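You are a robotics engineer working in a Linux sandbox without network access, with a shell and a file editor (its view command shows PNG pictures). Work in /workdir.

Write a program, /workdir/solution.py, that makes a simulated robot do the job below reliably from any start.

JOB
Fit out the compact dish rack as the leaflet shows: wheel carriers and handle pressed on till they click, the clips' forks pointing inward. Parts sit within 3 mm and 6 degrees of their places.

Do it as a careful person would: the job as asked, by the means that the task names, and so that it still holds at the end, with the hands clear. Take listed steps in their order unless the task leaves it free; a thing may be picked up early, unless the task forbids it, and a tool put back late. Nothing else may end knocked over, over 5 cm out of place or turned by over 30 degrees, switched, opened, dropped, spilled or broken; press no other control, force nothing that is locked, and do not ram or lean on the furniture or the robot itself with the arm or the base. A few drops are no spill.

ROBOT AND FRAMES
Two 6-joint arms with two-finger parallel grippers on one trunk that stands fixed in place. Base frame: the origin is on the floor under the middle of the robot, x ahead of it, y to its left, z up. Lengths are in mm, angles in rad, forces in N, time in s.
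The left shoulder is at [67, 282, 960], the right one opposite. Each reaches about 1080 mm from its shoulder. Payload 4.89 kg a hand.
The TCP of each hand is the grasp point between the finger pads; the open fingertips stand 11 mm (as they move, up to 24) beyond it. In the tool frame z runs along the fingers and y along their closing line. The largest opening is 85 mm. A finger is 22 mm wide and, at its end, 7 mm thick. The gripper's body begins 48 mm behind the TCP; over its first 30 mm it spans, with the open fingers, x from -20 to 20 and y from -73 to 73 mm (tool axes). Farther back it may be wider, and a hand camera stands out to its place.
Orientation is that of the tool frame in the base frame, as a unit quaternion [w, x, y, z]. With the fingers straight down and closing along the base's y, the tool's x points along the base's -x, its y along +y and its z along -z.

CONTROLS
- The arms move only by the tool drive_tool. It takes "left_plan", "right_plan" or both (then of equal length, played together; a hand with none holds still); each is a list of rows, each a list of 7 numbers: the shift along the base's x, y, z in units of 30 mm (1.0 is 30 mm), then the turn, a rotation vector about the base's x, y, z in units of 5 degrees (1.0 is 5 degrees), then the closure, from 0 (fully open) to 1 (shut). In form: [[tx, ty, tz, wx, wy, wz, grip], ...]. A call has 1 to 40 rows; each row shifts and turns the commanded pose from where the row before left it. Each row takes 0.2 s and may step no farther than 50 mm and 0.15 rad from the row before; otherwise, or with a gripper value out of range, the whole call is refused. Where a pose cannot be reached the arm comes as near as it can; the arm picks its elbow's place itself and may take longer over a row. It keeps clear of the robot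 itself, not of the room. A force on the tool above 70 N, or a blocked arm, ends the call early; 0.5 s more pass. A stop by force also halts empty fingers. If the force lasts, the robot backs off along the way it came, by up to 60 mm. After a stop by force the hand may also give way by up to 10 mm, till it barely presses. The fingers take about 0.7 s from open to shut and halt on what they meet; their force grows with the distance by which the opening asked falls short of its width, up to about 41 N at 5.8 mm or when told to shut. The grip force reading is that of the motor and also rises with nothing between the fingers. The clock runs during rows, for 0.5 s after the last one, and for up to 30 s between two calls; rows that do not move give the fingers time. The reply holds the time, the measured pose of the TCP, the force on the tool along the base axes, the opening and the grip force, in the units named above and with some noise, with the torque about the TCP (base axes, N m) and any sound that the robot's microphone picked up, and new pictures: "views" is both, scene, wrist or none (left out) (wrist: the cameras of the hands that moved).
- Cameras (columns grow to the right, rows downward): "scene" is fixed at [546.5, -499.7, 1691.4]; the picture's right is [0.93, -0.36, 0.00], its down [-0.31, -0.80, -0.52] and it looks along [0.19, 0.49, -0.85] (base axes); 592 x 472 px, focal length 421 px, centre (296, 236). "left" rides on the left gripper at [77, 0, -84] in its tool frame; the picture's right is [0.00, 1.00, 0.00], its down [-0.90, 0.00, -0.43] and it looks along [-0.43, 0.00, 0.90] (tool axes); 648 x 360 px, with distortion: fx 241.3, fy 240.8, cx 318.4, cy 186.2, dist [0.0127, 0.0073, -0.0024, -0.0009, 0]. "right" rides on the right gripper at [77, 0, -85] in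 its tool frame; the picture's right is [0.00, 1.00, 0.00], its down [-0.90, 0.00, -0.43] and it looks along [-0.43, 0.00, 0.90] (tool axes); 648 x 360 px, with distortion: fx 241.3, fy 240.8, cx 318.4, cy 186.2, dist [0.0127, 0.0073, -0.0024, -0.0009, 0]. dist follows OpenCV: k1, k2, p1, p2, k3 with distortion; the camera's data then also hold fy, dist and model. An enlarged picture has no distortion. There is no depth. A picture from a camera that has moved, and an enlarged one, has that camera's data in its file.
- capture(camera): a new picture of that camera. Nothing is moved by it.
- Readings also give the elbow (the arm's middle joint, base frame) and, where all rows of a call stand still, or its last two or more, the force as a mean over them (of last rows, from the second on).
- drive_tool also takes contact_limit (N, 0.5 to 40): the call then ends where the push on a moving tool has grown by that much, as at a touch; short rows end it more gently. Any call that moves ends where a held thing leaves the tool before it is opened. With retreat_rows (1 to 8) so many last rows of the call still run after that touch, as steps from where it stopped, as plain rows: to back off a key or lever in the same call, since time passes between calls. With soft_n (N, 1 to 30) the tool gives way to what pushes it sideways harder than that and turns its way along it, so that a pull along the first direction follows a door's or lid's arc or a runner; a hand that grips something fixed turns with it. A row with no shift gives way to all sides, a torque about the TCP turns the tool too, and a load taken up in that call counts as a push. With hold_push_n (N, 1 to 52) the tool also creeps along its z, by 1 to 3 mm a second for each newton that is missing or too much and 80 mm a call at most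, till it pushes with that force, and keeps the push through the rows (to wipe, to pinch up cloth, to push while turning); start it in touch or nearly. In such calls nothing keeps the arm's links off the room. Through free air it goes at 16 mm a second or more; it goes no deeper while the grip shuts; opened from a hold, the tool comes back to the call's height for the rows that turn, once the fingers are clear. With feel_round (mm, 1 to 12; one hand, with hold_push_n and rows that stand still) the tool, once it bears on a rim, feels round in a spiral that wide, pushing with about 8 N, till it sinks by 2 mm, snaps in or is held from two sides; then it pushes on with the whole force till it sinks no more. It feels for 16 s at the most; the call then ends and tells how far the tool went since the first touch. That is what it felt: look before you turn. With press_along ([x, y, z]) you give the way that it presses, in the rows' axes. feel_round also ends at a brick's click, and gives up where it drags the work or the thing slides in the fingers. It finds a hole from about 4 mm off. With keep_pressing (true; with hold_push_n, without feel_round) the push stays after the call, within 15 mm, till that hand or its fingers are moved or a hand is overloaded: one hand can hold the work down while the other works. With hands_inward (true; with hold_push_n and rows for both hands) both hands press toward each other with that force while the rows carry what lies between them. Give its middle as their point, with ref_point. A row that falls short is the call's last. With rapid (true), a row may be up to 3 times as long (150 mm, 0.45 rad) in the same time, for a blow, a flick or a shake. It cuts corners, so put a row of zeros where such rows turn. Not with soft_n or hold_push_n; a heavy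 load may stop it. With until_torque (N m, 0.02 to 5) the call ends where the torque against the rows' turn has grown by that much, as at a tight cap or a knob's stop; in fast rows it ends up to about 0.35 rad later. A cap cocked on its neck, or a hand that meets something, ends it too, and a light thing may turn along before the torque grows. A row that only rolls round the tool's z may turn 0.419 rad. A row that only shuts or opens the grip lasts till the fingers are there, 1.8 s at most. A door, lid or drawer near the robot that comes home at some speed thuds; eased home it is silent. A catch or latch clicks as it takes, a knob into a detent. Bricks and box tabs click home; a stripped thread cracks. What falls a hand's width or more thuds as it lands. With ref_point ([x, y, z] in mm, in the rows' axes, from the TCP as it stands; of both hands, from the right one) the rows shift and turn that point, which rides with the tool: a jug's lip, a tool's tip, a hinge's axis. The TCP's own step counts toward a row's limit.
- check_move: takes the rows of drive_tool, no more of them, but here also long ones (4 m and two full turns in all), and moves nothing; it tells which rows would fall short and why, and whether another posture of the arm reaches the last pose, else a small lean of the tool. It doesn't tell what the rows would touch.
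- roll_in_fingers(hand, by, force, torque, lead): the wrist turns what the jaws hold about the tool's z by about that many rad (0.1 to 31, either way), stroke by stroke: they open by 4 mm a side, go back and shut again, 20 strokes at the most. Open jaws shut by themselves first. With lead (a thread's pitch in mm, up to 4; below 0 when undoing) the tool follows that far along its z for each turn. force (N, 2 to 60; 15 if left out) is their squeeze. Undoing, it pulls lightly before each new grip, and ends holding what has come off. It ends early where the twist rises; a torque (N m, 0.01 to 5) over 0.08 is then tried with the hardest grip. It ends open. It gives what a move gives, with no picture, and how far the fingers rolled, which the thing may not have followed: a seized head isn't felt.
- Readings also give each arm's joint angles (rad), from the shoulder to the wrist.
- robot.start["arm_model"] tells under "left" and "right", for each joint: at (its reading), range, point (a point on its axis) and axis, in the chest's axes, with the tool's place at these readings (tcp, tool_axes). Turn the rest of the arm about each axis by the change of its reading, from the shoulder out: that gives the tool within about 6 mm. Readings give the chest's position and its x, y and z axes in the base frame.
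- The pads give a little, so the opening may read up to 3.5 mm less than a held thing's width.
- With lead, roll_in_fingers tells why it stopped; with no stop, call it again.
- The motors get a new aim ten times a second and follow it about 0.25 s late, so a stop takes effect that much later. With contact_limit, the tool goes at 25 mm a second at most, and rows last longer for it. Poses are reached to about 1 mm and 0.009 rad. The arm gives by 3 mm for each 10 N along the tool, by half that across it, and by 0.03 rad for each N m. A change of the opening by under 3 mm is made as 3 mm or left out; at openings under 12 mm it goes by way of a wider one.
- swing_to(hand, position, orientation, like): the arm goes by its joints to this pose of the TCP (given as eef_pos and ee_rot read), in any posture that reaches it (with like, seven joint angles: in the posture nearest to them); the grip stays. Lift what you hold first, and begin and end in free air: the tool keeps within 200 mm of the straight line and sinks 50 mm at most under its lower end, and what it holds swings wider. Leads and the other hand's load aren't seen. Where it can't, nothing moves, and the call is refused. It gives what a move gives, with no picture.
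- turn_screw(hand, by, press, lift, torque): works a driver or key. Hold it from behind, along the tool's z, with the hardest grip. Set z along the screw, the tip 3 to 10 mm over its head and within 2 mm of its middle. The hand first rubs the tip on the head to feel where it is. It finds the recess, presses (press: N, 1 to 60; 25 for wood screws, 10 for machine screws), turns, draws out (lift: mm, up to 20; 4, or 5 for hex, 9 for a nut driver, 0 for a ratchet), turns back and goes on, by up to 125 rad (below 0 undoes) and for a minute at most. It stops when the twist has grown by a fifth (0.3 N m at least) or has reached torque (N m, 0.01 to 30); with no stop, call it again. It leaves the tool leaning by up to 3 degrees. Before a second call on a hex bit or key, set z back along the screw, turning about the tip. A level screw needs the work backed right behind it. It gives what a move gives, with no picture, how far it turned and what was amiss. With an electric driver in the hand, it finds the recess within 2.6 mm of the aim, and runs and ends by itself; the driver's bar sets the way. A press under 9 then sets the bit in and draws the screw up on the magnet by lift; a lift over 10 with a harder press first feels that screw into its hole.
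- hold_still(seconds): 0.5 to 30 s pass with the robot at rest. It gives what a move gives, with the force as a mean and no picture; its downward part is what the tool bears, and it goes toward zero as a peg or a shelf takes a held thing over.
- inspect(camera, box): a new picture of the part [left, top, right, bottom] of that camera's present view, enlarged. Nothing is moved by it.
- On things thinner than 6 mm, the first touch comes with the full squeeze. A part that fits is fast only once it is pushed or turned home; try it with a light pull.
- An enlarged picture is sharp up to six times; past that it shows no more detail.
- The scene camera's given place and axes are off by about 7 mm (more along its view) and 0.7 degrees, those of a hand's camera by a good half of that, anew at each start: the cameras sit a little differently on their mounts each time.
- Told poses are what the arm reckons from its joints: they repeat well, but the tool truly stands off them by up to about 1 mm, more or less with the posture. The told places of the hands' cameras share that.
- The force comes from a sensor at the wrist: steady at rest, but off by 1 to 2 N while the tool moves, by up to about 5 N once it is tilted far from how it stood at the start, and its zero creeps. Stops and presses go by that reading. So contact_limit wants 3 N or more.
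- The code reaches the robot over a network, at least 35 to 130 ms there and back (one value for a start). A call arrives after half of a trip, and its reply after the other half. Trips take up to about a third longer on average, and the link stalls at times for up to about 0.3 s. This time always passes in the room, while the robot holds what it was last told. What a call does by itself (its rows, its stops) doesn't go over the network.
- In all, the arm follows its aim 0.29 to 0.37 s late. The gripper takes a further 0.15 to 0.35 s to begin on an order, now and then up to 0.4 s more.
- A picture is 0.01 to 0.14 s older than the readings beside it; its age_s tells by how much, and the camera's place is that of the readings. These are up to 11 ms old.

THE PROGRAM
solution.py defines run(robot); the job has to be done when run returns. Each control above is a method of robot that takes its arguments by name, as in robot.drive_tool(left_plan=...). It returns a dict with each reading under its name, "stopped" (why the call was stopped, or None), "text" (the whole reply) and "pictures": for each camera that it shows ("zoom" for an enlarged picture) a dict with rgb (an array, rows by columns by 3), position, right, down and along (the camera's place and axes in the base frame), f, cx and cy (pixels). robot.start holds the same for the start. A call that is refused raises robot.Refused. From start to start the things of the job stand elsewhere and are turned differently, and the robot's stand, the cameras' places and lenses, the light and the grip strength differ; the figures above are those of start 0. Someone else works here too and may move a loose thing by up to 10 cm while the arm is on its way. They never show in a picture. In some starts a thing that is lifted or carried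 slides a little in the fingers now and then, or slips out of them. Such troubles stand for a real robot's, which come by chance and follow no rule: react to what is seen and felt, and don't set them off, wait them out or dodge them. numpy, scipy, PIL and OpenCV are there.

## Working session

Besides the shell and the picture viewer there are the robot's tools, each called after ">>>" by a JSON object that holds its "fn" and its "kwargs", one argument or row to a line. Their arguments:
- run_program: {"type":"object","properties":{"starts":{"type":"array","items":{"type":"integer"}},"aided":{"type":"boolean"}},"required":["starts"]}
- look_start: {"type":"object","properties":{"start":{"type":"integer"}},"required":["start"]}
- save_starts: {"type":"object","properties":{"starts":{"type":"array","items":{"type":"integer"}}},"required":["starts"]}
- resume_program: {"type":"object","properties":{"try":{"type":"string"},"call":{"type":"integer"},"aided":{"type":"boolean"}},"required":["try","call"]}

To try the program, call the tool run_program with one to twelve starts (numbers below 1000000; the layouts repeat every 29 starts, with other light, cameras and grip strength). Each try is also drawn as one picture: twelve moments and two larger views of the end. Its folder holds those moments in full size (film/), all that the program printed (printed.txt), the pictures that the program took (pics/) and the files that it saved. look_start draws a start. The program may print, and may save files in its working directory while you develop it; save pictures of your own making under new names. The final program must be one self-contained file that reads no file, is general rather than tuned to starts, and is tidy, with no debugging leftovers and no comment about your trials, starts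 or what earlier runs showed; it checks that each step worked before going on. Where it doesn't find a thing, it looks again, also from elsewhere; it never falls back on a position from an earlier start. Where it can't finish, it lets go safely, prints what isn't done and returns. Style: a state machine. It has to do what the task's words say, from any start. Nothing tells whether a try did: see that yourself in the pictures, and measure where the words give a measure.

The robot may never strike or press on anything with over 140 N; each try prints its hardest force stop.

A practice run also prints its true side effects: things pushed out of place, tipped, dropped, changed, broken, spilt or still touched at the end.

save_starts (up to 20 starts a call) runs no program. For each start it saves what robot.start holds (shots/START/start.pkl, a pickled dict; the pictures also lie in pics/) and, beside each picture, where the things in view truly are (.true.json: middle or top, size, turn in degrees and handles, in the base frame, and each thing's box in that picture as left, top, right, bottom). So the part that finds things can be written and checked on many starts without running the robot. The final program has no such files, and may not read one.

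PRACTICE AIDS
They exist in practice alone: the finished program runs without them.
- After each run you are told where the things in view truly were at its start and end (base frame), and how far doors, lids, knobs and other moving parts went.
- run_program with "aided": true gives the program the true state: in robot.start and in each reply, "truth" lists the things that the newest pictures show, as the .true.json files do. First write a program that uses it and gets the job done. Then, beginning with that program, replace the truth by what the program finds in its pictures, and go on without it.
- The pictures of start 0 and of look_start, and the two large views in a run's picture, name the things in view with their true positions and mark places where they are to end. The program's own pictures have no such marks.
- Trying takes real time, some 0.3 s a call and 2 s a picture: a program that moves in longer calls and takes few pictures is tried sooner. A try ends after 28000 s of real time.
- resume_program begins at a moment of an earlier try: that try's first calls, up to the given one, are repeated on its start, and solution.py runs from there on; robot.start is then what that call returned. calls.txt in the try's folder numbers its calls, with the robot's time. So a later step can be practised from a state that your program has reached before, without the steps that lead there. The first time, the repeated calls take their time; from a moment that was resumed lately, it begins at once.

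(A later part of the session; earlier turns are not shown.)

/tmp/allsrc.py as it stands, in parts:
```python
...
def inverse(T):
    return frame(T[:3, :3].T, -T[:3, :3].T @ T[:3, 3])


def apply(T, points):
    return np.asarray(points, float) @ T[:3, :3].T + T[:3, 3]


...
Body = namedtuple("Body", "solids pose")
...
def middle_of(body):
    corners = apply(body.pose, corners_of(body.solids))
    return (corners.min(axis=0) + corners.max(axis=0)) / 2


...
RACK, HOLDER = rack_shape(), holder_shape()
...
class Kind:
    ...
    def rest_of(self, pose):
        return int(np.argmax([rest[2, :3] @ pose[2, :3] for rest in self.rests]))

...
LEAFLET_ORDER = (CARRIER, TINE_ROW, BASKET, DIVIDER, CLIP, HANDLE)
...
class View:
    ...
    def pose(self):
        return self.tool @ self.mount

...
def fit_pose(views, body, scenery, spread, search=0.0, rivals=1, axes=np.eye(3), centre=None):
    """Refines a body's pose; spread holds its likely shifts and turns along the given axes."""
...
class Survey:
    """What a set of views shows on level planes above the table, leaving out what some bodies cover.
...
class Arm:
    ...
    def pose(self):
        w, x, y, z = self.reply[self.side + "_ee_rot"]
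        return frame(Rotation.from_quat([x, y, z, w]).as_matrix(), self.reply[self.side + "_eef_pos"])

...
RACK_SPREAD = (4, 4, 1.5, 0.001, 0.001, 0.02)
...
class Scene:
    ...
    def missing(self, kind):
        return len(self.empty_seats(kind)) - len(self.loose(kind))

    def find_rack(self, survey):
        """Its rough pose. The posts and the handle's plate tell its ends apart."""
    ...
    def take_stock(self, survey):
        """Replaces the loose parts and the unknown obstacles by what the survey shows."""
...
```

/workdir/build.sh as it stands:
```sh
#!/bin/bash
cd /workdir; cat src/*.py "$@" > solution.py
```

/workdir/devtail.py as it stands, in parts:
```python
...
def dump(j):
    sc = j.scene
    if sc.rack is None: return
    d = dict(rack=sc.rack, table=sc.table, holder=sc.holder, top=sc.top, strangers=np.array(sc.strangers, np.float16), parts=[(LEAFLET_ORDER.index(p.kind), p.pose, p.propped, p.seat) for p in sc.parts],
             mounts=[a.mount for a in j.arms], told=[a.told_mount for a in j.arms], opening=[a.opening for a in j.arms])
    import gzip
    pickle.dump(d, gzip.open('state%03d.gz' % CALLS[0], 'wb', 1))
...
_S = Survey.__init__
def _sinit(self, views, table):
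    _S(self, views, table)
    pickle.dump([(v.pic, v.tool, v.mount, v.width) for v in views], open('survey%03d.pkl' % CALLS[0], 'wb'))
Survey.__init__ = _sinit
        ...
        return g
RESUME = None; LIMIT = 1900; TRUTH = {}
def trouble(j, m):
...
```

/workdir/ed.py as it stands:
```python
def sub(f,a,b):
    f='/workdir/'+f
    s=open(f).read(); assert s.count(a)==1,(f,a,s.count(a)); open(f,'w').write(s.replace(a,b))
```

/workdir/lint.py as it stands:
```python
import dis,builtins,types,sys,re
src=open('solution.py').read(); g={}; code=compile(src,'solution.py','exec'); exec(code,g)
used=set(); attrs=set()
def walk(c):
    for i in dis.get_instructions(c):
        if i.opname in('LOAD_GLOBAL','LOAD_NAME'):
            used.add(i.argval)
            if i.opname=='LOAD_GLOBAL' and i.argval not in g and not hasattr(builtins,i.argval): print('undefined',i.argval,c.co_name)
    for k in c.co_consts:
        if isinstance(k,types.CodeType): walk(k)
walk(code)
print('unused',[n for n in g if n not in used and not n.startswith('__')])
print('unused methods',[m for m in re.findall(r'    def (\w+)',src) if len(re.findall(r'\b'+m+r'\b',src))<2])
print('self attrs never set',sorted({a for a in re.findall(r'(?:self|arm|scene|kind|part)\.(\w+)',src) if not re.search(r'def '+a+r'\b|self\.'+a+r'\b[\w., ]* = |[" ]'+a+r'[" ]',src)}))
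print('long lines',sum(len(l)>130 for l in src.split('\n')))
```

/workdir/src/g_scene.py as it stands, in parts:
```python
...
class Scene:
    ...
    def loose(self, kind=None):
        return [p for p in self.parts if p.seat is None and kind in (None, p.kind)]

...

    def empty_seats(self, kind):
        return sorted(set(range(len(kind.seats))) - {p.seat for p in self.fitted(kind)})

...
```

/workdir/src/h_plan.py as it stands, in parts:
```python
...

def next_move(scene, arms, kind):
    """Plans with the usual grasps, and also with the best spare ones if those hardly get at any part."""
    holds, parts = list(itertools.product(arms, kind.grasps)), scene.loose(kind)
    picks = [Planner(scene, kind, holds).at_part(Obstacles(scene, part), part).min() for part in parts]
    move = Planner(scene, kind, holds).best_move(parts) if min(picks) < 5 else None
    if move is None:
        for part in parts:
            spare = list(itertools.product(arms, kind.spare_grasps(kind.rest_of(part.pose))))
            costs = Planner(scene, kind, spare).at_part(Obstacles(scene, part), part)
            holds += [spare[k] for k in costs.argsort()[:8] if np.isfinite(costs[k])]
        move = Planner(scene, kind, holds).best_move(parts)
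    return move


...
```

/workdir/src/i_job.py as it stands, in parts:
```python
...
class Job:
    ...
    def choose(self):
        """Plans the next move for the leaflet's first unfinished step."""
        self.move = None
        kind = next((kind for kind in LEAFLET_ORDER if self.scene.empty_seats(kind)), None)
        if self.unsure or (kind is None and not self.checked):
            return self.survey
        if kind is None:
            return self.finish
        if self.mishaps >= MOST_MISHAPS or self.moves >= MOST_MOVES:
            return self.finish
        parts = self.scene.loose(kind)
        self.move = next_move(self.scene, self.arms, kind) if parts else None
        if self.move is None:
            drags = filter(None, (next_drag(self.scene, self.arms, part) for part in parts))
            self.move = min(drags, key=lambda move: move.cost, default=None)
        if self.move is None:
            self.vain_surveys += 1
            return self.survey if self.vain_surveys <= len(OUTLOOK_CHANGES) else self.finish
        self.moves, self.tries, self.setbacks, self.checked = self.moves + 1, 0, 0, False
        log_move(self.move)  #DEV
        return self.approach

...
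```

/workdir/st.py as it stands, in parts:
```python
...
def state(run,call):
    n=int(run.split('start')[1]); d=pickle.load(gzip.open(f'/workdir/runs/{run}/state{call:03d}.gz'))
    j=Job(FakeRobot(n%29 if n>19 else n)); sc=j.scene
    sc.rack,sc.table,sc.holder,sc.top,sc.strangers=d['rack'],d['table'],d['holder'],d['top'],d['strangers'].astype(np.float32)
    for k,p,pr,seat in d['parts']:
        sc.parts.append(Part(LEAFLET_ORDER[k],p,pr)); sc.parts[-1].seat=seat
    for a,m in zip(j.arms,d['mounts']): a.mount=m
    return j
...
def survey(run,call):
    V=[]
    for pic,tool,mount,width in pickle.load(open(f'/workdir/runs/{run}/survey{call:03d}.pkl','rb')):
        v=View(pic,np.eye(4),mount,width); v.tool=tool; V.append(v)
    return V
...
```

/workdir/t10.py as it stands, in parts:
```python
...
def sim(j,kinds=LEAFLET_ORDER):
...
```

```bash
cd /workdir; python3 - <<'EOF'
from ed import sub
sub('devtail.py', '''def _sinit(self, views, table):
    _S(self, views, table)
    pickle.dump(''', '''def _sinit(self, views, table, left_out=()):
    _S(self, views, table, left_out)
    if not left_out: pickle.dump(''')
sub('src/h_plan.py', '''def next_move(scene, arms, kind):
    """Plans with the usual grasps, and also with the best spare ones if those hardly get at any part."""
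    holds, parts = list(itertools.product(arms, kind.grasps)), scene.loose(kind)
''', '''def next_move(scene, arms, parts):
    """Plans with the usual grasps, and also with the best spare ones if those hardly get at any of the parts."""
    kind = parts[0].kind
    holds = list(itertools.product(arms, kind.grasps))
''')
sub('src/i_job.py', '''        parts = self.scene.loose(kind)
        self.move = next_move(self.scene, self.arms, kind) if parts else None
''', '''        parts = self.scene.loose(kind)
        choices = [part for part in parts if self.scene.in_rack(part)], parts
        self.move = next(filter(None, (next_move(self.scene, self.arms, choice) for choice in choices if choice)), None)
''')
sub('src/i_job.py', '''"""Plans the next move for the leaflet's first unfinished step."""''', '''"""Plans the next move for the leaflet's first unfinished step. A part that fell into the rack goes first."""''')
sub('src/g_scene.py', '''    def empty_seats(self, kind):''', '''    def in_rack(self, part):
        return np.all(np.abs(apply(inverse(self.rack), middle_of(part.body))[:2]) < (135, 200))

    def empty_seats(self, kind):''')
EOF
grep -n "next_move" t*.py st.py | head; cat src/d_view.py
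```

```text
t10.py:9:            m=next_move(sc,j.arms,kind)
t15.py:2:j=state('014_start2',233); m=next_move(j.scene,j.arms,CARRIER); j.move=m


# ---------------------------------------------------------------- fitting outlines to pictures

# Rough warmth and lightness of each surface: they tell which way an edge runs.
TINTS = {"table": (0.65, 0.0), "wood": (0.42, 0.7), "white": (0.08, 1.05), "wire": (0.02, 0.55),
         "steel": (0.05, 0.4), "grey": (0.0, 0.25), "dark": (0.0, -0.55), "black": (0.05, -1.6),
         "blue": (-1.2, -0.4), "pale": (0.1, 0.85), "hole": (0.2, 0.0), "slot": (-1.2, -1.6)}


def warmth_of(rgb):
    return (rgb[..., 0] - rgb[..., 2]) / rgb.mean(axis=-1)


def light_of(rgb):
    return np.log(rgb.mean(axis=-1))


class View:
    """A picture without distortion, and the pose of the camera that took it."""

    def __init__(self, picture, told_mount, mount, width):
        axes = np.array([picture["right"], picture["down"], picture["along"]], float).T
        self.tool = frame(Rotation.from_matrix(axes).as_matrix(), picture["position"]) @ inverse(told_mount)
        self.mount, self.finger_solids = mount, finger_shape(width)
        self.focal = float(picture["f"])
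        self.centre = np.array([picture["cx"], picture["cy"]], float) - 0.5
        self.rgb = cv2.GaussianBlur(np.array(picture["rgb"][..., :3], np.float32), (0, 0), 0.7) + 5.0
        self.size = np.array(self.rgb.shape[1::-1])

    @property
    def pose(self):
        return self.tool @ self.mount

    @property
    def fingers(self):
        return Body(self.finger_solids, self.tool)

    @property
    def eye(self):
        return self.pose[:3, 3]

    def masks(self):
        """How much each pixel looks like each kind of surface, from 0 to 255, judged against the table's colour."""
        red, green, blue = np.moveaxis(np.log(self.rgb), -1, 0)
        warm, leafy, light = red - blue, green - (red + blue) / 2, (red + green + blue) / 3
        brown = warm > max(0.5, np.quantile(warm, 0.97) - 0.22)
        warm = warm - (np.median(warm[brown]) if brown.mean() > 0.02 else 0.75)
        light = light - np.median(light[brown] if brown.mean() > 0.02 else light)
        plain = ramp(warm, -0.3, -0.45) * ramp(warm, -1.15, -0.95)
        bluish = ramp(warm, -0.9, -1.15) * ramp(leafy, 0.15, 0.05)
        table = ramp(warm - 0.3 * np.maximum(light - 0.3, 0), -0.36, -0.22)
        masks = {"table": table, "timber": ramp(warm, -0.5, -0.38), "blue": bluish, "steel": 1 - bluish, "wire": plain,
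                 "wood": ramp(warm, -0.52, -0.42) * ramp(warm, -0.08, -0.18) * ramp(light, 0.0, 0.3),
                 "white": plain * ramp(light, 0.35, 0.7), "grey": plain * ramp(light, 1.05, 0.75),
                 "dark": plain * ramp(light, 0.7, 0.3), "pale": ramp(warm, -0.2, -0.35) * ramp(light, -0.2, 0.1), "hole": ramp(light, 1.0, 0.5), "slot": ramp(light, -0.6, -1.1),
                 "seen": np.ones_like(table)}
        clear = ~self.silhouette([self.fingers], 4.0)
        return {name: (255 * mask * clear).astype(np.uint8) for name, mask in masks.items()}

    def project(self, points):
        q = (np.asarray(points, float) - self.eye) @ self.pose[:3, :3]
        depth = np.maximum(q[..., 2], 1.0)
        return self.focal * q[..., :2] / depth[..., None] + self.centre, depth

    def rays(self, pixels):
        return unit(np.column_stack([(pixels - self.centre) / self.focal, np.ones(len(pixels))]) @ self.pose[:3, :3].T)

    def holds(self, pixels, border=0):
        return np.all((pixels >= border) & (pixels <= self.size - 1 - border), axis=-1)

    def colours(self, pixels):
        return cv2.remap(self.rgb, pixels.astype(np.float32), None, cv2.INTER_LINEAR, borderMode=cv2.BORDER_REPLICATE)

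    def silhouette(self, bodies, grow=0.0):
        """Mask of the pixels that the bodies, grown by so many mm, cover."""
        mask = np.zeros(self.size[::-1], np.uint8)
        for body in bodies:
            for solid in body.solids:
                pixels, depth = self.project(apply(body.pose, solid.corners))
                if depth.min() > 5:
                    hull = cv2.convexHull(np.clip(pixels, -9000, 9000).round().astype(np.int32))
                    cv2.fillConvexPoly(mask, hull, 1)
                    width = int(2 * (solid.radius + grow) * self.focal / depth.mean())
                    cv2.polylines(mask, [hull], True, 1, min(max(width, 1), 200))
        return mask > 0


def outline(view, body, scenery):
    """Visible points on the outlines of a body's solids: place, outward normal, expected contrast."""
    found = [np.zeros((0, 7))]
    for index, solid in enumerate(body.solids):
        corners = apply(body.pose, solid.corners)
        pixels, depth = view.project(corners)
        if not solid.traced or depth.min() < 15:
            continue
        hull = cv2.convexHull(pixels.astype(np.float32), returnPoints=False).ravel()
        ends = np.roll(hull, -1)
        spacing = np.clip(2.5 * view.focal / depth.mean(), 4.0, 8.0)
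        marks = np.r_[0, np.cumsum(np.linalg.norm(pixels[ends] - pixels[hull], axis=1))]
        stations = np.arange(spacing / 2, marks[-1], max(spacing, marks[-1] / 600))
        if len(corners) == 8:
            short = (np.diff(marks) > 3) & (np.diff(marks) < 3 * spacing)
            stations = np.r_[stations, (marks[:-1] + np.outer((0.35, 0.5, 0.65), np.diff(marks)))[:, short].ravel()]
        edge = np.searchsorted(marks, stations) - 1
        along = corners[ends[edge]] - corners[hull[edge]]
        points = corners[hull[edge]] + along * ((stations - marks[edge]) / np.diff(marks)[edge])[:, None]
        normals = unit(np.cross(along, points - view.eye))
        found.append(np.column_stack([points + solid.radius * normals, normals, np.full(len(edge), index)]))
    found = np.concatenate(found)
    found = found[view.holds(view.project(found[:, :3])[0], 4)]
    points, normals, owner = found[:, :3], found[:, 3:6], found[:, 6].astype(int)
    distance = np.linalg.norm(points - view.eye, axis=1)
    step = np.maximum(0.7, 1.2 * distance / view.focal)[:, None]
    inner, inner_owner = first_hit(body, view.eye, unit(points - 0.3 * normals - view.eye))
    seen = (inner_owner == owner) | (inner > distance - 0.5)
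    behind, backdrop = np.full(len(points), np.inf), np.tile(TINTS["table"], (len(points), 1))
    outer_rays = unit(points + step * normals - view.eye)
    for other in [body, *scenery]:
        hit, which = first_hit(other, view.eye, outer_rays)
        nearer = hit < behind
        behind[nearer] = hit[nearer]
        backdrop[nearer] = np.array([TINTS[s.tint] for s in other.solids])[which[nearer]]
    contrast = backdrop - np.array([TINTS[s.tint] for s in body.solids])[owner]
    contrast *= np.abs(contrast) > (0.2, 0.6)
    seen &= contrast.any(axis=1) & (behind > distance - 2.5)
    return points[seen], normals[seen], contrast[seen]


def edge_strengths(view, points, normals, contrast, span):
    """Edges of the expected sense across each outline point, pixel by pixel up to span either way."""
    pixels = view.project(points)[0]
    across = unit(view.project(points + 0.1 * normals)[0] - pixels)
    line = pixels[:, None] + np.arange(-span - 2, span + 3)[:, None] * across[:, None]
    sideways = (across[:, ::-1] * (1, -1))[:, None]
    rgb = np.mean([view.colours(line + offset * sideways) for offset in (-1.5, 0, 1.5)], axis=0)
    warmth, light = warmth_of(rgb), light_of(rgb)
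    warmer = (warmth[:, 4:] - warmth[:, :-4]) * np.sign(contrast[:, :1]) / np.sqrt(np.abs(contrast[:, :1]) + 1e-6)
    lighter = (light[:, 4:] - light[:, :-4]) * np.sign(contrast[:, 1:])
    agrees = np.maximum(ramp(warmer, 0.02, 0.2), ramp(lighter, 0.05, 0.45))
    slope = np.linalg.norm(rgb[:, 3:-1] - rgb[:, 1:-3], axis=2)
    peak = np.zeros(slope.shape, bool)
    peak[:, 1:-1] = (slope[:, 1:-1] >= slope[:, 2:]) & (slope[:, 1:-1] > slope[:, :-2])
    before, after = np.roll(slope, 1, axis=1), np.roll(slope, -1, axis=1)
    places = np.arange(-span, span + 1) + np.clip((before - after) / np.minimum(2 * (before - 2 * slope + after), -1e-6), -0.5, 0.5)
    sharpness = slope / rgb[:, 2:-2].mean(axis=2)
    return across, places, peak * agrees * ramp(sharpness, 0.03, 0.12) * (0.6 + 0.4 * slope / slope.max(axis=1, keepdims=True).clip(1e-6))


def best_guesses(strengths, slopes, count):
    """Searches widely for a few unlike sets of values whose shifts of the outline meet the most edges."""
    random = np.random.default_rng(0)
    sample = random.permutation(len(slopes))[:700]
    strengths, slopes = strengths[sample], slopes[sample]
    span, size = strengths.shape[1] // 2, slopes.shape[1]
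    guesses = np.zeros((1, size))
    for scatter, kept in ((1.4, 30), (0.4, 30), (0.13, count)):
        blur = max(1.0, 0.22 * scatter * np.linalg.norm(slopes, axis=1).mean())
        bell = np.exp(-0.5 * ((np.arange(2 * span + 1)[:, None] - np.arange(2 * span + 1)) / blur) ** 2)
        near = np.minimum(strengths @ bell, 1.0)
        guesses = np.concatenate([guesses, guesses[np.arange(1500) % len(guesses)] + scatter * random.normal(size=(1500, size))])
        shifts = guesses @ slopes.T
        at = np.clip(np.rint(shifts).astype(int) + span, 0, 2 * span)
        merit = near[np.arange(len(slopes)), at].mean(axis=1) - 0.003 * (guesses ** 2).sum(axis=1)
        left, best = np.argsort(-merit)[:300], []
        while len(left) and len(best) < kept:
            best.append(left[0])
            left = left[np.abs(shifts[left] - shifts[left[0]]).max(axis=1) > 3.0 * (count > 1)]
        guesses = guesses[best]
    return guesses


Term = namedtuple("Term", "view solids pose_of scenery")
Edges = namedtuple("Edges", "places strengths slopes noise")


class Fit(namedtuple("Fit", "values support count")):
    """Support is the share of the count of outline points that have an edge on them."""

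    def lead_over(self, other):
        """By how much more outline is borne out than in the other fit, as a share."""
        return ((self.support - 0.5) * self.count - (other.support - 0.5) * other.count) / max(other.count, 1)


def edges_near(terms, values, spread, reach):
    """The edges within so many mm of the outline points, and how those points move with the values."""
    traces = []
    for view, solids, pose_of, scenery in terms:
        points, normals, contrast = outline(view, Body(solids, pose_of(values)), scenery)
        if len(points):
            traces.append((view, pose_of, points, normals, contrast, view.focal / view.project(points)[1]))
    if not traces:
        return None
    scale = np.concatenate([trace[-1] for trace in traces])
    span = int(np.clip(reach * np.quantile(scale, 0.8) + 3, 4, 110))
    rows = []
    for view, pose_of, points, normals, contrast, _ in traces:
        across, places, strengths = edge_strengths(view, points, normals, contrast, span)
        local = apply(inverse(pose_of(values)), points)
        moved = np.array([view.project(apply(pose_of(values + nudge), local))[0] for nudge in [0, *np.diag(1e-3 * spread)]])
        rows.append((places, strengths, 1e3 * ((moved[1:] - moved[0]) * across).sum(axis=2).T))
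    return Edges(*map(np.concatenate, zip(*rows)), 0.7 + 0.25 * scale)


def pulled(edges, values, spread, step, slacks):
    """The fit after the outline has been drawn onto the nearest edges, beginning with this step."""
    if edges is None:
        return Fit(values, 0.0, 0)
    places, strengths, slopes, noise = edges
    index = np.arange(len(noise))
    for slack in slacks:
        merit = strengths / (1 + ((places - (slopes @ step)[:, None]) / (slack * noise)[:, None]) ** 2) ** 2
        best = merit.argmax(axis=1)
        weight = merit[index, best] / noise ** 2 / 4
        normal = slopes.T @ (slopes * weight[:, None]) + np.eye(len(spread))
        step = np.linalg.solve(normal, slopes.T @ (weight * places[index, best]) - values / spread)
    on_edge = np.abs(places[index, best] - slopes @ step) < 1.3 * noise
    return Fit(values + step * spread, float(np.mean(on_edge * ramp(strengths[index, best], 0.05, 0.3))), len(noise))


def fit_outlines(terms, spread, search=0.0, rivals=1):
    """Finds the values that best lay each term's solids, at pose_of(values), on its picture's edges.

    The values are expected within spread of zero; the outline may start up to search mm off.
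    So many rival guesses are followed up.
    """
    spread = np.asarray(spread, float)
    zero, loose, tight = 0 * spread, (2.5, 1.7, 1.2, 1.0), (1.2, 1.0, 1.0)
    edges = edges_near(terms, zero, spread, search) if search else None
    fits = []
    for guess in [zero] if edges is None else best_guesses(edges.strengths, edges.slopes, rivals):
        fit = pulled(edges, zero, spread, guess, loose if rivals == 1 else tight)
        for reach, slacks in ((3.0, loose if rivals == 1 else tight), (1.5, tight)):
            fit = pulled(edges_near(terms, fit.values, spread, reach), fit.values, spread, zero, slacks)
        fits.append(fit)
    return max(fits, key=lambda fit: fit.lead_over(fits[0]) - 0.003 * np.sum((fit.values / spread) ** 2))


def fit_pose(views, body, scenery, spread, search=0.0, rivals=1, axes=np.eye(3), centre=None):
    """Refines a body's pose; spread holds its likely shifts and turns along the given axes."""
    centre = middle_of(body) if centre is None else centre
    views = [v for v in views if len(views) == 1 or v.holds(v.project(centre)[0], -v.size[1] / 2)]

    def pose_of(values):
        return twist(np.r_[axes @ values[:3], axes @ values[3:]], centre) @ body.pose

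    fit = fit_outlines([Term(v, body.solids, pose_of, [v.fingers, *scenery]) for v in views], spread, search, rivals)
    return pose_of(fit.values), fit


def fit_far_off(views, body, scenery, spread, **options):
    """Like fit_pose, for a body that may be far from where it is thought to be."""
    pose, _ = fit_pose(views, body, scenery, spread, 22, 5, **options)
    return fit_pose(views, Body(body.solids, pose), scenery, np.divide(spread, 3), 6, 3, **options)


def mark_evidence(views, body, marks, scenery):
    """How much the views speak for these dark lines on a body; negative where its surface is plain there."""
    evidence = 0.0
    for view, (middle, along, across) in itertools.product(views, marks):
        grid = apply(body.pose, middle + np.linspace(-1, 1, 5)[:, None, None] * along + np.linspace(-1, 1, 11)[:, None] * across)
        pixels, ways = view.project(grid)[0], (grid - view.eye).reshape(-1, 3)
        hits = np.min([first_hit(other, view.eye, unit(ways))[0] for other in (body, view.fingers, *scenery)], axis=0)
        area = cv2.contourArea(pixels[[0, 0, -1, -1], [0, -1, -1, 0]].astype(np.float32))
        width = area / max(np.linalg.norm(pixels[0, 5] - pixels[-1, 5]), 1.0)
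        if view.holds(pixels).all() and width > 5 and np.all(hits > np.linalg.norm(ways, axis=1) - 1):
            light = light_of(view.colours(pixels)).mean(axis=0)
            evidence += np.clip(min(light[:3].max(), light[-3:].max()) - light[2:-2].min(), 0, 0.4) - 0.12
    return evidence


def likeness(views, body, scenery):
    """The share of a body's visible pixels that have its tints."""
    hits = total = 0.0
    for view in views:
        rows, columns = np.nonzero(view.silhouette([body]) & (view.masks["seen"] > 0))
        stride = len(rows) // 400 + 1
        rows, columns = rows[::stride], columns[::stride]
        rays = view.rays(np.column_stack([columns, rows]))
        distance, which = first_hit(body, view.eye, rays)
        for other in scenery:
            which[first_hit(other, view.eye, rays)[0] < distance] = -1
        for index, solid in enumerate(body.solids):
            hits += view.masks[solid.tint][rows[which == index], columns[which == index]].sum() / 255
        total += (which >= 0).sum()
    return hits / max(total, 1)


def calibrate(views, finger_view, rack=None):
    """Corrects the camera's mount in views from one hand, by its fingers and by the rack; returns the rack's pose."""
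    def rack_at(values):
        return twist(values[6:], rack[:3, 3]) @ rack

    def term(view, solids, pose_of, scenery):
        return Term(view, solids, lambda values: view.pose @ inverse(view.pose @ twist(values[:6])) @ pose_of(values), scenery)

    terms = [term(finger_view, finger_view.finger_solids, lambda values: finger_view.tool, [])]
    if rack is None:
        fit = fit_outlines(terms, [4, 4, 8, 0.001, 0.001, 0.007], 18)
    else:
        fit = fit_outlines(3 * terms + [term(view, RACK, rack_at, [view.fingers]) for view in views],
                           [2, 2, 3, 0.008, 0.008, 0.006, 3, 3, 2, 0.002, 0.002, 0.01])
    for view in (finger_view, *views):
        view.mount = view.mount @ twist(fit.values[:6])
    return None if rack is None else rack_at(fit.values), fit
```

```bash
cd /workdir; sed -i 's/m=next_move(sc,j.arms,kind)/m=next_move(sc,j.arms,sc.loose(kind))/' t10.py; ./build.sh devtail.py && python3 lint.py; cat t10.py; ls runs | tail -12; ls runs/016_start14 | grep state | head -3; free -m; df -h /workdir | tail -1
```

```text
unused ['run', 'traceback']
unused methods ['__getattr__']
self attrs never set []
long lines 19
from st import *
def desc(P,k): return '%s(%d,%d)'%('r%d'%k.rest_of(P),P[0,3],P[1,3])
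def sim(j,kinds=LEAFLET_ORDER):
    sc=j.scene; t0=time.time(); n=0
    for kind in LEAFLET_ORDER:
        line=[]
        for it in range(20 if kind in kinds else 0):
            if not sc.empty_seats(kind) or not sc.loose(kind): break
            m=next_move(sc,j.arms,sc.loose(kind))
            if m is None: m=next_drag(sc,j.arms,sc.loose(kind)[0]); line.append('DRAG')
            if m is None: line.append('STUCK '+str([desc(p.pose,kind) for p in sc.loose(kind)])+str(sc.empty_seats(kind))); break
            a,b=m.part.pose@m.grasp.tool,m.goal@m.grasp.tool
            line.append('%s %s>%s w%d %d/%d c%.1f'%(m.arm.side[0],desc(m.part.pose,kind),desc(m.goal,kind) if m.seat is None else 'S%d'%m.seat,m.grasp.width,round(tilt_of(a)),round(tilt_of(b)),m.cost))
            O=Obstacles(sc,m.part); pts=np.concatenate([hand_points(m.grasp.width,m.grasp.opening),apply(inverse(m.grasp.tool),kind.points)])
            setpose(m.arm,shifted(a,HOVER*Z))
            try: R=route(m.arm,O,shifted(b,(35 if m.seat is None else kind.engage+GAP)*Z),pts)
            except Mishap: line[-1]+=' NOWAY'
            m.part.pose,m.part.seat=m.goal,m.seat; n+=1
        if line: print('  ',kind.name[:5],' | '.join(line))
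        for p,k in zip(sc.loose(kind),sc.empty_seats(kind)): p.pose,p.seat=sc.host_of(kind).pose@kind.seats[k],k
    print('rack',sc.rack[:2,3].round(),'moves',n,'time',round(time.time()-t0))
if __name__=='__main__':
    for a in sys.argv[1:]: sim(state(a.split(':')[0],int(a.split(':')[1])))
016_start13
016_start14
016_start15
016_start16
016_start17
016_start18
016_start19
016_start2
016_start5
016_start6
016_start8
016_start9
state024.gz
state050.gz
state077.gz
               total        used        free      shared  buff/cache   available
Mem:            3984         332        3558          13         321        3652
Swap:              0           0           0
/dev/vda        252G  4.5G   77G   6% /
```

```bash
cd /workdir; export OMP_NUM_THREADS=1; ls runs/016_start13 runs/016_start16 | grep -v look| head -30; time python3 t10.py 016_start13:24 016_start16:24 016_start17:24 016_start18:24 016_start19:24 2>&1 | cut -c1-420
```

```text
runs/016_start13:
log.txt
pics
printed.txt
solution.py
survey024.pkl

runs/016_start16:
log.txt
pics
printed.txt
solution.py
survey024.pkl
Traceback (most recent call last):
  File "/workdir/t10.py", line 23, in <module>
    for a in sys.argv[1:]: sim(state(a.split(':')[0],int(a.split(':')[1])))
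                               ~~~~~^^^^^^^^^^^^^^^^^^^^^^^^^^^^^^^^^^^^^^
  File "/workdir/st.py", line 12, in state
    n=int(run.split('start')[1]); d=pickle.load(gzip.open(f'/workdir/runs/{run}/state{call:03d}.gz'))
                                                ~~~~~~~~~^^^^^^^^^^^^^^^^^^^^^^^^^^^^^^^^^^^^^^^^^^^
FileNotFoundError: [Errno 2] No such file or directory: '/workdir/runs/016_start13/state024.gz'
real	0m0.851s
user	0m0.743s
sys	0m0.066s
```

```bash
cd /workdir; cat st.py | head -50; cat > t34.py <<'EOF'
from st import *
from t10 import sim
import resource
for a in sys.argv[1:]:
    j=state('016_start14',24); n=int(a.split('start')[1])
    sc=j.scene=Scene(); vs=survey(a,24); t0=time.time()
    sv=Survey(vs,740.); r=sc.find_rack(sv); r=fit_pose(vs,Body(RACK,r),[],RACK_SPREAD,4)[0]
    sc.rack=r; sc.table=r[2,3]
    sc.take_stock(Survey(vs,sc.table))
    print(a,'stock', {k.name: sc.missing(k) for k in LEAFLET_ORDER if sc.missing(k)}, ' '.join('%s.r%d%s(%d,%d)%.2f' % (p.kind.name[:4], p.kind.rest_of(p.pose), '^' * p.propped, *p.pose[:2, 3], p.score) for p in sc.loose()), round(time.time()-t0), resource.getrusage(0).ru_maxrss//1000)
    sim(j)
EOF
export OMP_NUM_THREADS=1; (python3 t34.py 016_start13 016_start16 016_start17 > /tmp/a.txt 2>&1 &  python3 t34.py 016_start18 016_start19 > /tmp/b.txt 2>&1; wait); cat /tmp/a.txt /tmp/b.txt | cut -c1-520
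```

```text
"""load dev states"""
import gzip,pickle,sys,time,glob,numpy as np
src=''.join(open(f).read() for f in sorted(glob.glob('/workdir/src/*.py')))
open('/tmp/allsrc.py','w').write(src)
log=show=log_move=log_arm=log_stock=lambda *a:None
exec(compile(src,'/tmp/allsrc.py','exec'))
from PIL import Image
np.set_printoptions(precision=2,suppress=True,linewidth=200,legacy='1.25')
class FakeRobot:
    def __init__(s,n): s.start=pickle.load(open(f'/workdir/shots/{n}/start.pkl','rb'))
def state(run,call):
    n=int(run.split('start')[1]); d=pickle.load(gzip.open(f'/workdir/runs/{run}/state{call:03d}.gz'))
    j=Job(FakeRobot(n%29 if n>19 else n)); sc=j.scene
    sc.rack,sc.table,sc.holder,sc.top,sc.strangers=d['rack'],d['table'],d['holder'],d['top'],d['strangers'].astype(np.float32)
    for k,p,pr,seat in d['parts']:
        sc.parts.append(Part(LEAFLET_ORDER[k],p,pr)); sc.parts[-1].seat=seat
    for a,m in zip(j.arms,d['mounts']): a.mount=m
    return j
def setpose(a,T):
    q=Rotation.from_matrix(T[:3,:3]).as_quat(); a.reply={**a.reply,a.side+'_ee_rot':np.roll(q,1),a.side+'_eef_pos':T[:3,3]}; a.aim=T
SOL={k.name:k.solids for k in LEAFLET_ORDER}; SOL['rack']=RACK; SOL['holder']=HOLDER
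def look(run,n):
    pic,tool,mount,width,name,pose0,pose,sc=pickle.load(open(f'/workdir/runs/{run}/look{n:03d}.pkl','rb'))
    v=View(pic,np.eye(4),mount,width); v.tool=tool
    return v,SOL[name],pose0,pose,[Body(SOL[n],p) for n,p in sc]
def survey(run,call):
    V=[]
    for pic,tool,mount,width in pickle.load(open(f'/workdir/runs/{run}/survey{call:03d}.pkl','rb')):
        v=View(pic,np.eye(4),mount,width); v.tool=tool; V.append(v)
    return V
def draw(view,bodies,scenery=(),scale=1,gain=1.5,edges=None):
    im=(255*(np.clip(view.rgb-5,0,255)/255)**(1/gain)).astype(np.uint8)
    im=cv2.resize(im,None,fx=scale,fy=scale,interpolation=cv2.INTER_CUBIC)
    for b in bodies:
        p,n,c=outline(view,b,[view.fingers]+[s for s in scenery if s is not b])
        if not len(p): continue
        px=view.project(p)[0]
        col=np.tile((255,0,0),(len(p),1))
        if edges:
            _,pl,st=edge_strengths(view,p,n,c,8); sc=view.focal/view.project(p)[1]
            ok=((np.abs(pl)<1.3*(.7+.25*sc)[:,None])&(st>.15)).any(1); col[ok]=(0,255,0)
        for q,k in zip((px+.5)*scale-.5,col): cv2.circle(im,tuple(np.round(q).astype(int)),0 if scale<2 else 1,tuple(int(v) for v in k),-1)
    return im
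def tile(ims,cols,out='/tmp/s.png'):
    h=max(i.shape[0] for i in ims); w=max(i.shape[1] for i in ims)
    W=np.zeros((h*((len(ims)+cols-1)//cols),w*cols,3),np.uint8)
    for j,i in enumerate(ims):
        if i.ndim==2: i=np.dstack([i]*3)
        W[h*(j//cols):h*(j//cols)+i.shape[0],w*(j%cols):w*(j%cols)+i.shape[1]]=i
    Image.fromarray(W).save(out)
016_start13 stock {} divi.r0^(873,-228)0.79 hand.r1(590,117)0.78 tine.r0(973,169)0.78 divi.r0^(874,-187)0.77 tine.r0(882,383)0.77 tine.r0(678,379)0.74 clip.r0(736,-383)0.74 divi.r0^(872,-267)0.73 tine.r0(756,392)0.73 tine.r0(1010,424)0.73 whee.r0(712,-237)0.69 whee.r1(1053,-242)0.69 clip.r0(609,-394)0.69 whee.r0(787,-227)0.65 bask.r0(864,-358)0.62 whee.r1(620,-198)0.61 37 347
   wheel r r0(787,-227)>S0 w36 0/0 c2.1 | r r0(712,-237)>S1 w36 0/0 c2.2 | r r1(620,-198)>r0(630,358) w36 45/45 c8.5 | l r0(630,358)>S2 w36 0/0 c1.7 | r r1(1053,-242)>r0(638,-218) w36 30/60 c9.3 | l r0(638,-218)>S3 w36 0/0 c1.7
   tine  l r0(756,392)>S0 w12 0/0 c0.3 | l r0(882,383)>S1 w12 0/0 c0.3 | l r0(678,379)>S2 w12 0/0 c0.3 | l r0(973,169)>S3 w32 15/15 c4.5 | l r0(1010,424)>S4 w32 15/15 c4.6
   baske r r0(864,-358)>S0 w3 0/0 c0.3
   divid r r0(874,-187)>S0 w6 1/0 c0.4 | r r0(872,-267)>S1 w6 2/0 c0.4 | r r0(873,-228)>S2 w6 1/0 c0.4
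   clip l r0(609,-394)>S0 w20 30/30 c5.1 | r r0(736,-383)>r0(643,-232) w20 0/0 c5.6 | l r0(643,-232)>S1 w20 0/0 c2.1
   handl DRAG | r r1(590,117)>r1(609,185) w0 5/5 c15.4 | l r1(609,185)>r1(684,351) w28 15/15 c17.1 | l r1(684,351)>r3(651,-381) w28 45/45 c12.5 | l r3(651,-381)>S0 w18 60/30 c6.5
rack [775.  44.] moves 22 time 82
016_start16 stock {} hand.r1(646,431)0.84 divi.r0^(887,-182)0.79 divi.r0^(892,-261)0.78 tine.r0(1025,403)0.78 tine.r0(874,379)0.77 tine.r0(808,378)0.74 bask.r0(870,-378)0.74 divi.r0^(889,-222)0.72 clip.r0(758,-198)0.72 tine.r0(755,361)0.71 whee.r1(964,-67)0.71 tine.r0(695,356)0.68 whee.r1(656,-257)0.68 whee.r1(614,-112)0.66 clip.r0(705,-399)0.59 whee.r1(958,-256)0.55 36 590
   wheel r r1(614,-112)>r0(638,296) w36 60/30 c7.3 | l r0(638,296)>S2 w36 0/0 c0.7 | l r1(656,-257)>r0(688,524) w36 45/45 c7.6 | l r0(688,524)>S3 w36 0/0 c0.7 | r r1(958,-256)>r1(695,-296) w32 15/15 c14.1 | r r1(695,-296)>r0(638,298) w36 60/30 c8.5 | l r0(638,298)>S0 w36 0/0 c1.7 | r r1(964,-67)>r1(695,-296) w32 35/35 c14.4 | r r1(695,-296)>r0(676,-308) w36 60/30 c8.3 | r r0(676,-308)>S1 w36 0/0 c1.7
   tine  l r0(808,378)>S0 w12 0/0 c0.3 | l r0(874,379)>S1 w12 0/0 c0.3 | l r0(695,356)>S2 w12 0/0 c0.3 | l r0(755,361)>S3 w12 0/0 c0.3 | l r0(1025,403)>S4 w32 30/30 c6.7
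   baske r r0(870,-378)>S0 w3 0/0 c0.3
   divid r r0(887,-182)>S0 w6 2/0 c0.4 | r r0(889,-222)>S1 w6 1/0 c0.8 | r r0(892,-261)>S2 w6 2/0 c0.4
   clip r r0(758,-198)>S0 w20 30/30 c5.1 | r r0(705,-399)>r0(643,-224) w20 0/0 c5.6 | l r0(643,-224)>S1 w20 0/0 c2.0
   handl l r1(646,431)>r3(638,-356) w28 45/45 c12.5 | r r3(638,-356)>S0 w18 60/30 c6.5
rack [774.  45.] moves 24 time 83
016_start17 stock {} tine.r0(872,466)0.81 divi.r0^(883,-100)0.73 divi.r0^(879,-140)0.73 tine.r0(932,474)0.72 tine.r0(810,458)0.71 tine.r0(755,455)0.69 hand.r1(587,348)0.68 tine.r0(701,480)0.67 divi.r0^(875,-178)0.65 whee.r0(700,-170)0.64 whee.r1(643,-157)0.62 clip.r0(941,-6)0.61 whee.r0(778,-145)0.60 bask.r0(885,-260)0.57 whee.r1(1002,-157)0.56 clip.r0(652,-289)0.50 38 590
   wheel l r0(700,-170)>S3 w36 0/0 c1.7 | r r0(778,-145)>S1 w36 0/0 c2.1 | r r1(643,-157)>r0(738,-100) w36 60/30 c8.3 | l r0(738,-100)>S2 w36 0/0 c1.7 | r r1(1002,-157)>r1(707,-163) w32 10/10 c15.1 | r r1(707,-163)>r0(718,-202) w36 60/30 c8.7 | r r0(718,-202)>S0 w36 0/0 c2.2
   tine  l r0(755,455)>S0 w12 0/0 c0.3 | l r0(701,480)>S1 w12 0/0 c0.3 | l r0(872,466)>S2 w12 0/0 c0.3 | l r0(932,474)>S3 w12 0/0 c0.3 | l r0(810,458)>S4 w12 0/0 c1.3
   baske r r0(885,-260)>S0 w3 0/0 c0.3
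   divid r r0(883,-100)>S1 w6 2/0 c0.5 | r r0(875,-178)>S2 w6 2/0 c0.8 | r r0(879,-140)>S0 w6 15/15 c0.9
   clip l r0(652,-289)>S1 w20 15/15 c2.8 | DRAG | r r0(941,-6)>r0(941,-176) w0 25/25 c11.9 | r r0(941,-176)>r0(678,-204) w20 15/15 c6.5 | l r0(678,-204)>S0 w20 0/0 c2.0
   handl l r1(587,348)>r3(651,-248) w28 45/45 c12.5 | r r3(651,-248)>S0 w18 60/30 c6.5
rack [775. 144.] moves 22 time 64
016_start18 stock {} divi.r0^(903,-288)0.87 divi.r0^(884,-365)0.87 divi.r0^(894,-327)0.83 tine.r0(864,255)0.79 tine.r0(805,266)0.77 whee.r1(591,-68)0.73 bask.r0(804,-466)0.73 tine.r0(758,254)0.73 tine.r0(687,290)0.71 tine.r0(984,313)0.69 whee.r1(985,-63)0.65 hand.r0(632,273)0.62 whee.r1(784,-367)0.62 clip.r0(964,-209)0.61 whee.r1(634,-326)0.56 clip.r0(669,-465)0.48 37 348
   wheel l r1(634,-326)>r1(760,418) w30 15/15 c11.3 | l r1(760,418)>r0(638,-338) w36 45/45 c7.3 | r r0(638,-338)>S2 w36 0/0 c0.7 | r r1(784,-367)>r1(693,-314) w30 0/0 c10.9 | l r1(693,-314)>r0(738,424) w36 60/30 c7.3 | l r0(738,424)>S3 w36 0/0 c0.7 | r r1(591,-68)>r1(753,-363) w32 25/25 c13.2 | r r1(753,-363)>r0(638,-306) w36 45/45 c8.3 | r r0(638,-306)>S0 w36 0/0 c1.7 | r r1(985,-63)>r1(705,-320) w32 25/25 c15.6 | r r1(705,-320)>r0(686,-332) w36 60/30 c8.3 | r r0(686,-332)>S1 w36 0/0 c1.7
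   tine  l r0(758,254)>S0 w12 0/0 c0.3 | l r0(687,290)>S1 w12 0/0 c0.3 | l r0(864,255)>S2 w12 0/0 c0.3 | l r0(805,266)>S3 w12 0/0 c0.3 | l r0(984,313)>S4 w32 15/15 c4.5
   baske r r0(804,-466)>S0 w3 0/0 c0.3
   divid r r0(903,-288)>S0 w6 2/0 c0.4 | r r0(884,-365)>S1 w6 2/0 c0.9 | r r0(894,-327)>S2 w6 2/0 c0.4
   clip r r0(669,-465)>S0 w20 15/15 c3.5 | r r0(964,-209)>r0(718,232) w20 10/10 c7.4 | l r0(718,232)>S1 w20 15/15 c3.4
   handl l r0(632,273)>S0 w18 0/0 c1.8
rack [775. -55.] moves 25 time 60
016_start19 stock {} divi.r0^(937,-146)0.83 tine.r0(899,433)0.78 divi.r0^(935,-186)0.78 tine.r0(1054,369)0.76 divi.r0^(931,-225)0.75 tine.r0(978,396)0.73 tine.r0(808,423)0.72 bask.r0(892,-322)0.68 tine.r0(749,405)0.67 whee.r0(702,-162)0.67 whee.r1(1016,-163)0.65 clip.r0(685,-312)0.63 whee.r1(838,-201)0.62 whee.r0(746,-168)0.60 hand.r0(688,440)0.59 clip.r0(752,-270)0.57 36 412
   wheel l r0(702,-162)>S2 w36 0/0 c1.7 | r r0(746,-168)>S0 w36 0/0 c2.2 | r r1(838,-201)>r1(735,-162) w30 0/0 c11.9 | l r1(735,-162)>r0(720,574) w36 45/45 c8.3 | l r0(720,574)>S3 w36 0/0 c1.7 | DRAG | r r1(1016,-163)>r1(995,-184) w0 25/25 c20.5 | DRAG | r r1(995,-184)>r1(987,-213) w0 20/20 c19.9 | DRAG | r r1(987,-213)>r1(995,-242) w0 20/20 c19.6 | DRAG | r r1(995,-242)>r1(1003,-271) w0 20/20 c19.5 | DRAG | r r1(1003,-271)>r1(1003,-301) w0 20/20 c19.7 | r r1(1003,-301)>r1(754,-159) w36 20/20 c14.9 | r r1(754,-159)
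   tine  l r0(808,423)>S0 w12 0/0 c0.3 | l r0(899,433)>S1 w12 0/0 c0.3 | l r0(749,405)>S2 w12 0/0 c0.3 | l r0(978,396)>S3 w32 15/15 c4.5 | l r0(1054,369)>S4 w32 30/30 c6.7
   baske r r0(892,-322)>S0 w3 0/0 c0.3
   divid r r0(937,-146)>S1 w6 16/15 c0.9 | r r0(931,-225)>S2 w6 15/15 c1.3 | r r0(935,-186)>S0 w6 15/15 c1.7
   clip l r0(752,-270)>S0 w20 30/30 c5.1 | r r0(685,-312)>r0(728,-182) w20 0/0 c7.4 | l r0(728,-182)>S1 w20 15/15 c3.9
   handl l r0(688,440)>S0 w18 0/0 c1.8
rack [825.  94.] moves 26 time 36
```

```bash
cd /workdir; sed -i 's/LIMIT = 1900/LIMIT = 2600/' devtail.py; ./build.sh devtail.py && python3 lint.py; cp -r src old/src_017
```

```text
unused ['run', 'traceback']
unused methods ['__getattr__']
self attrs never set []
long lines 19
```

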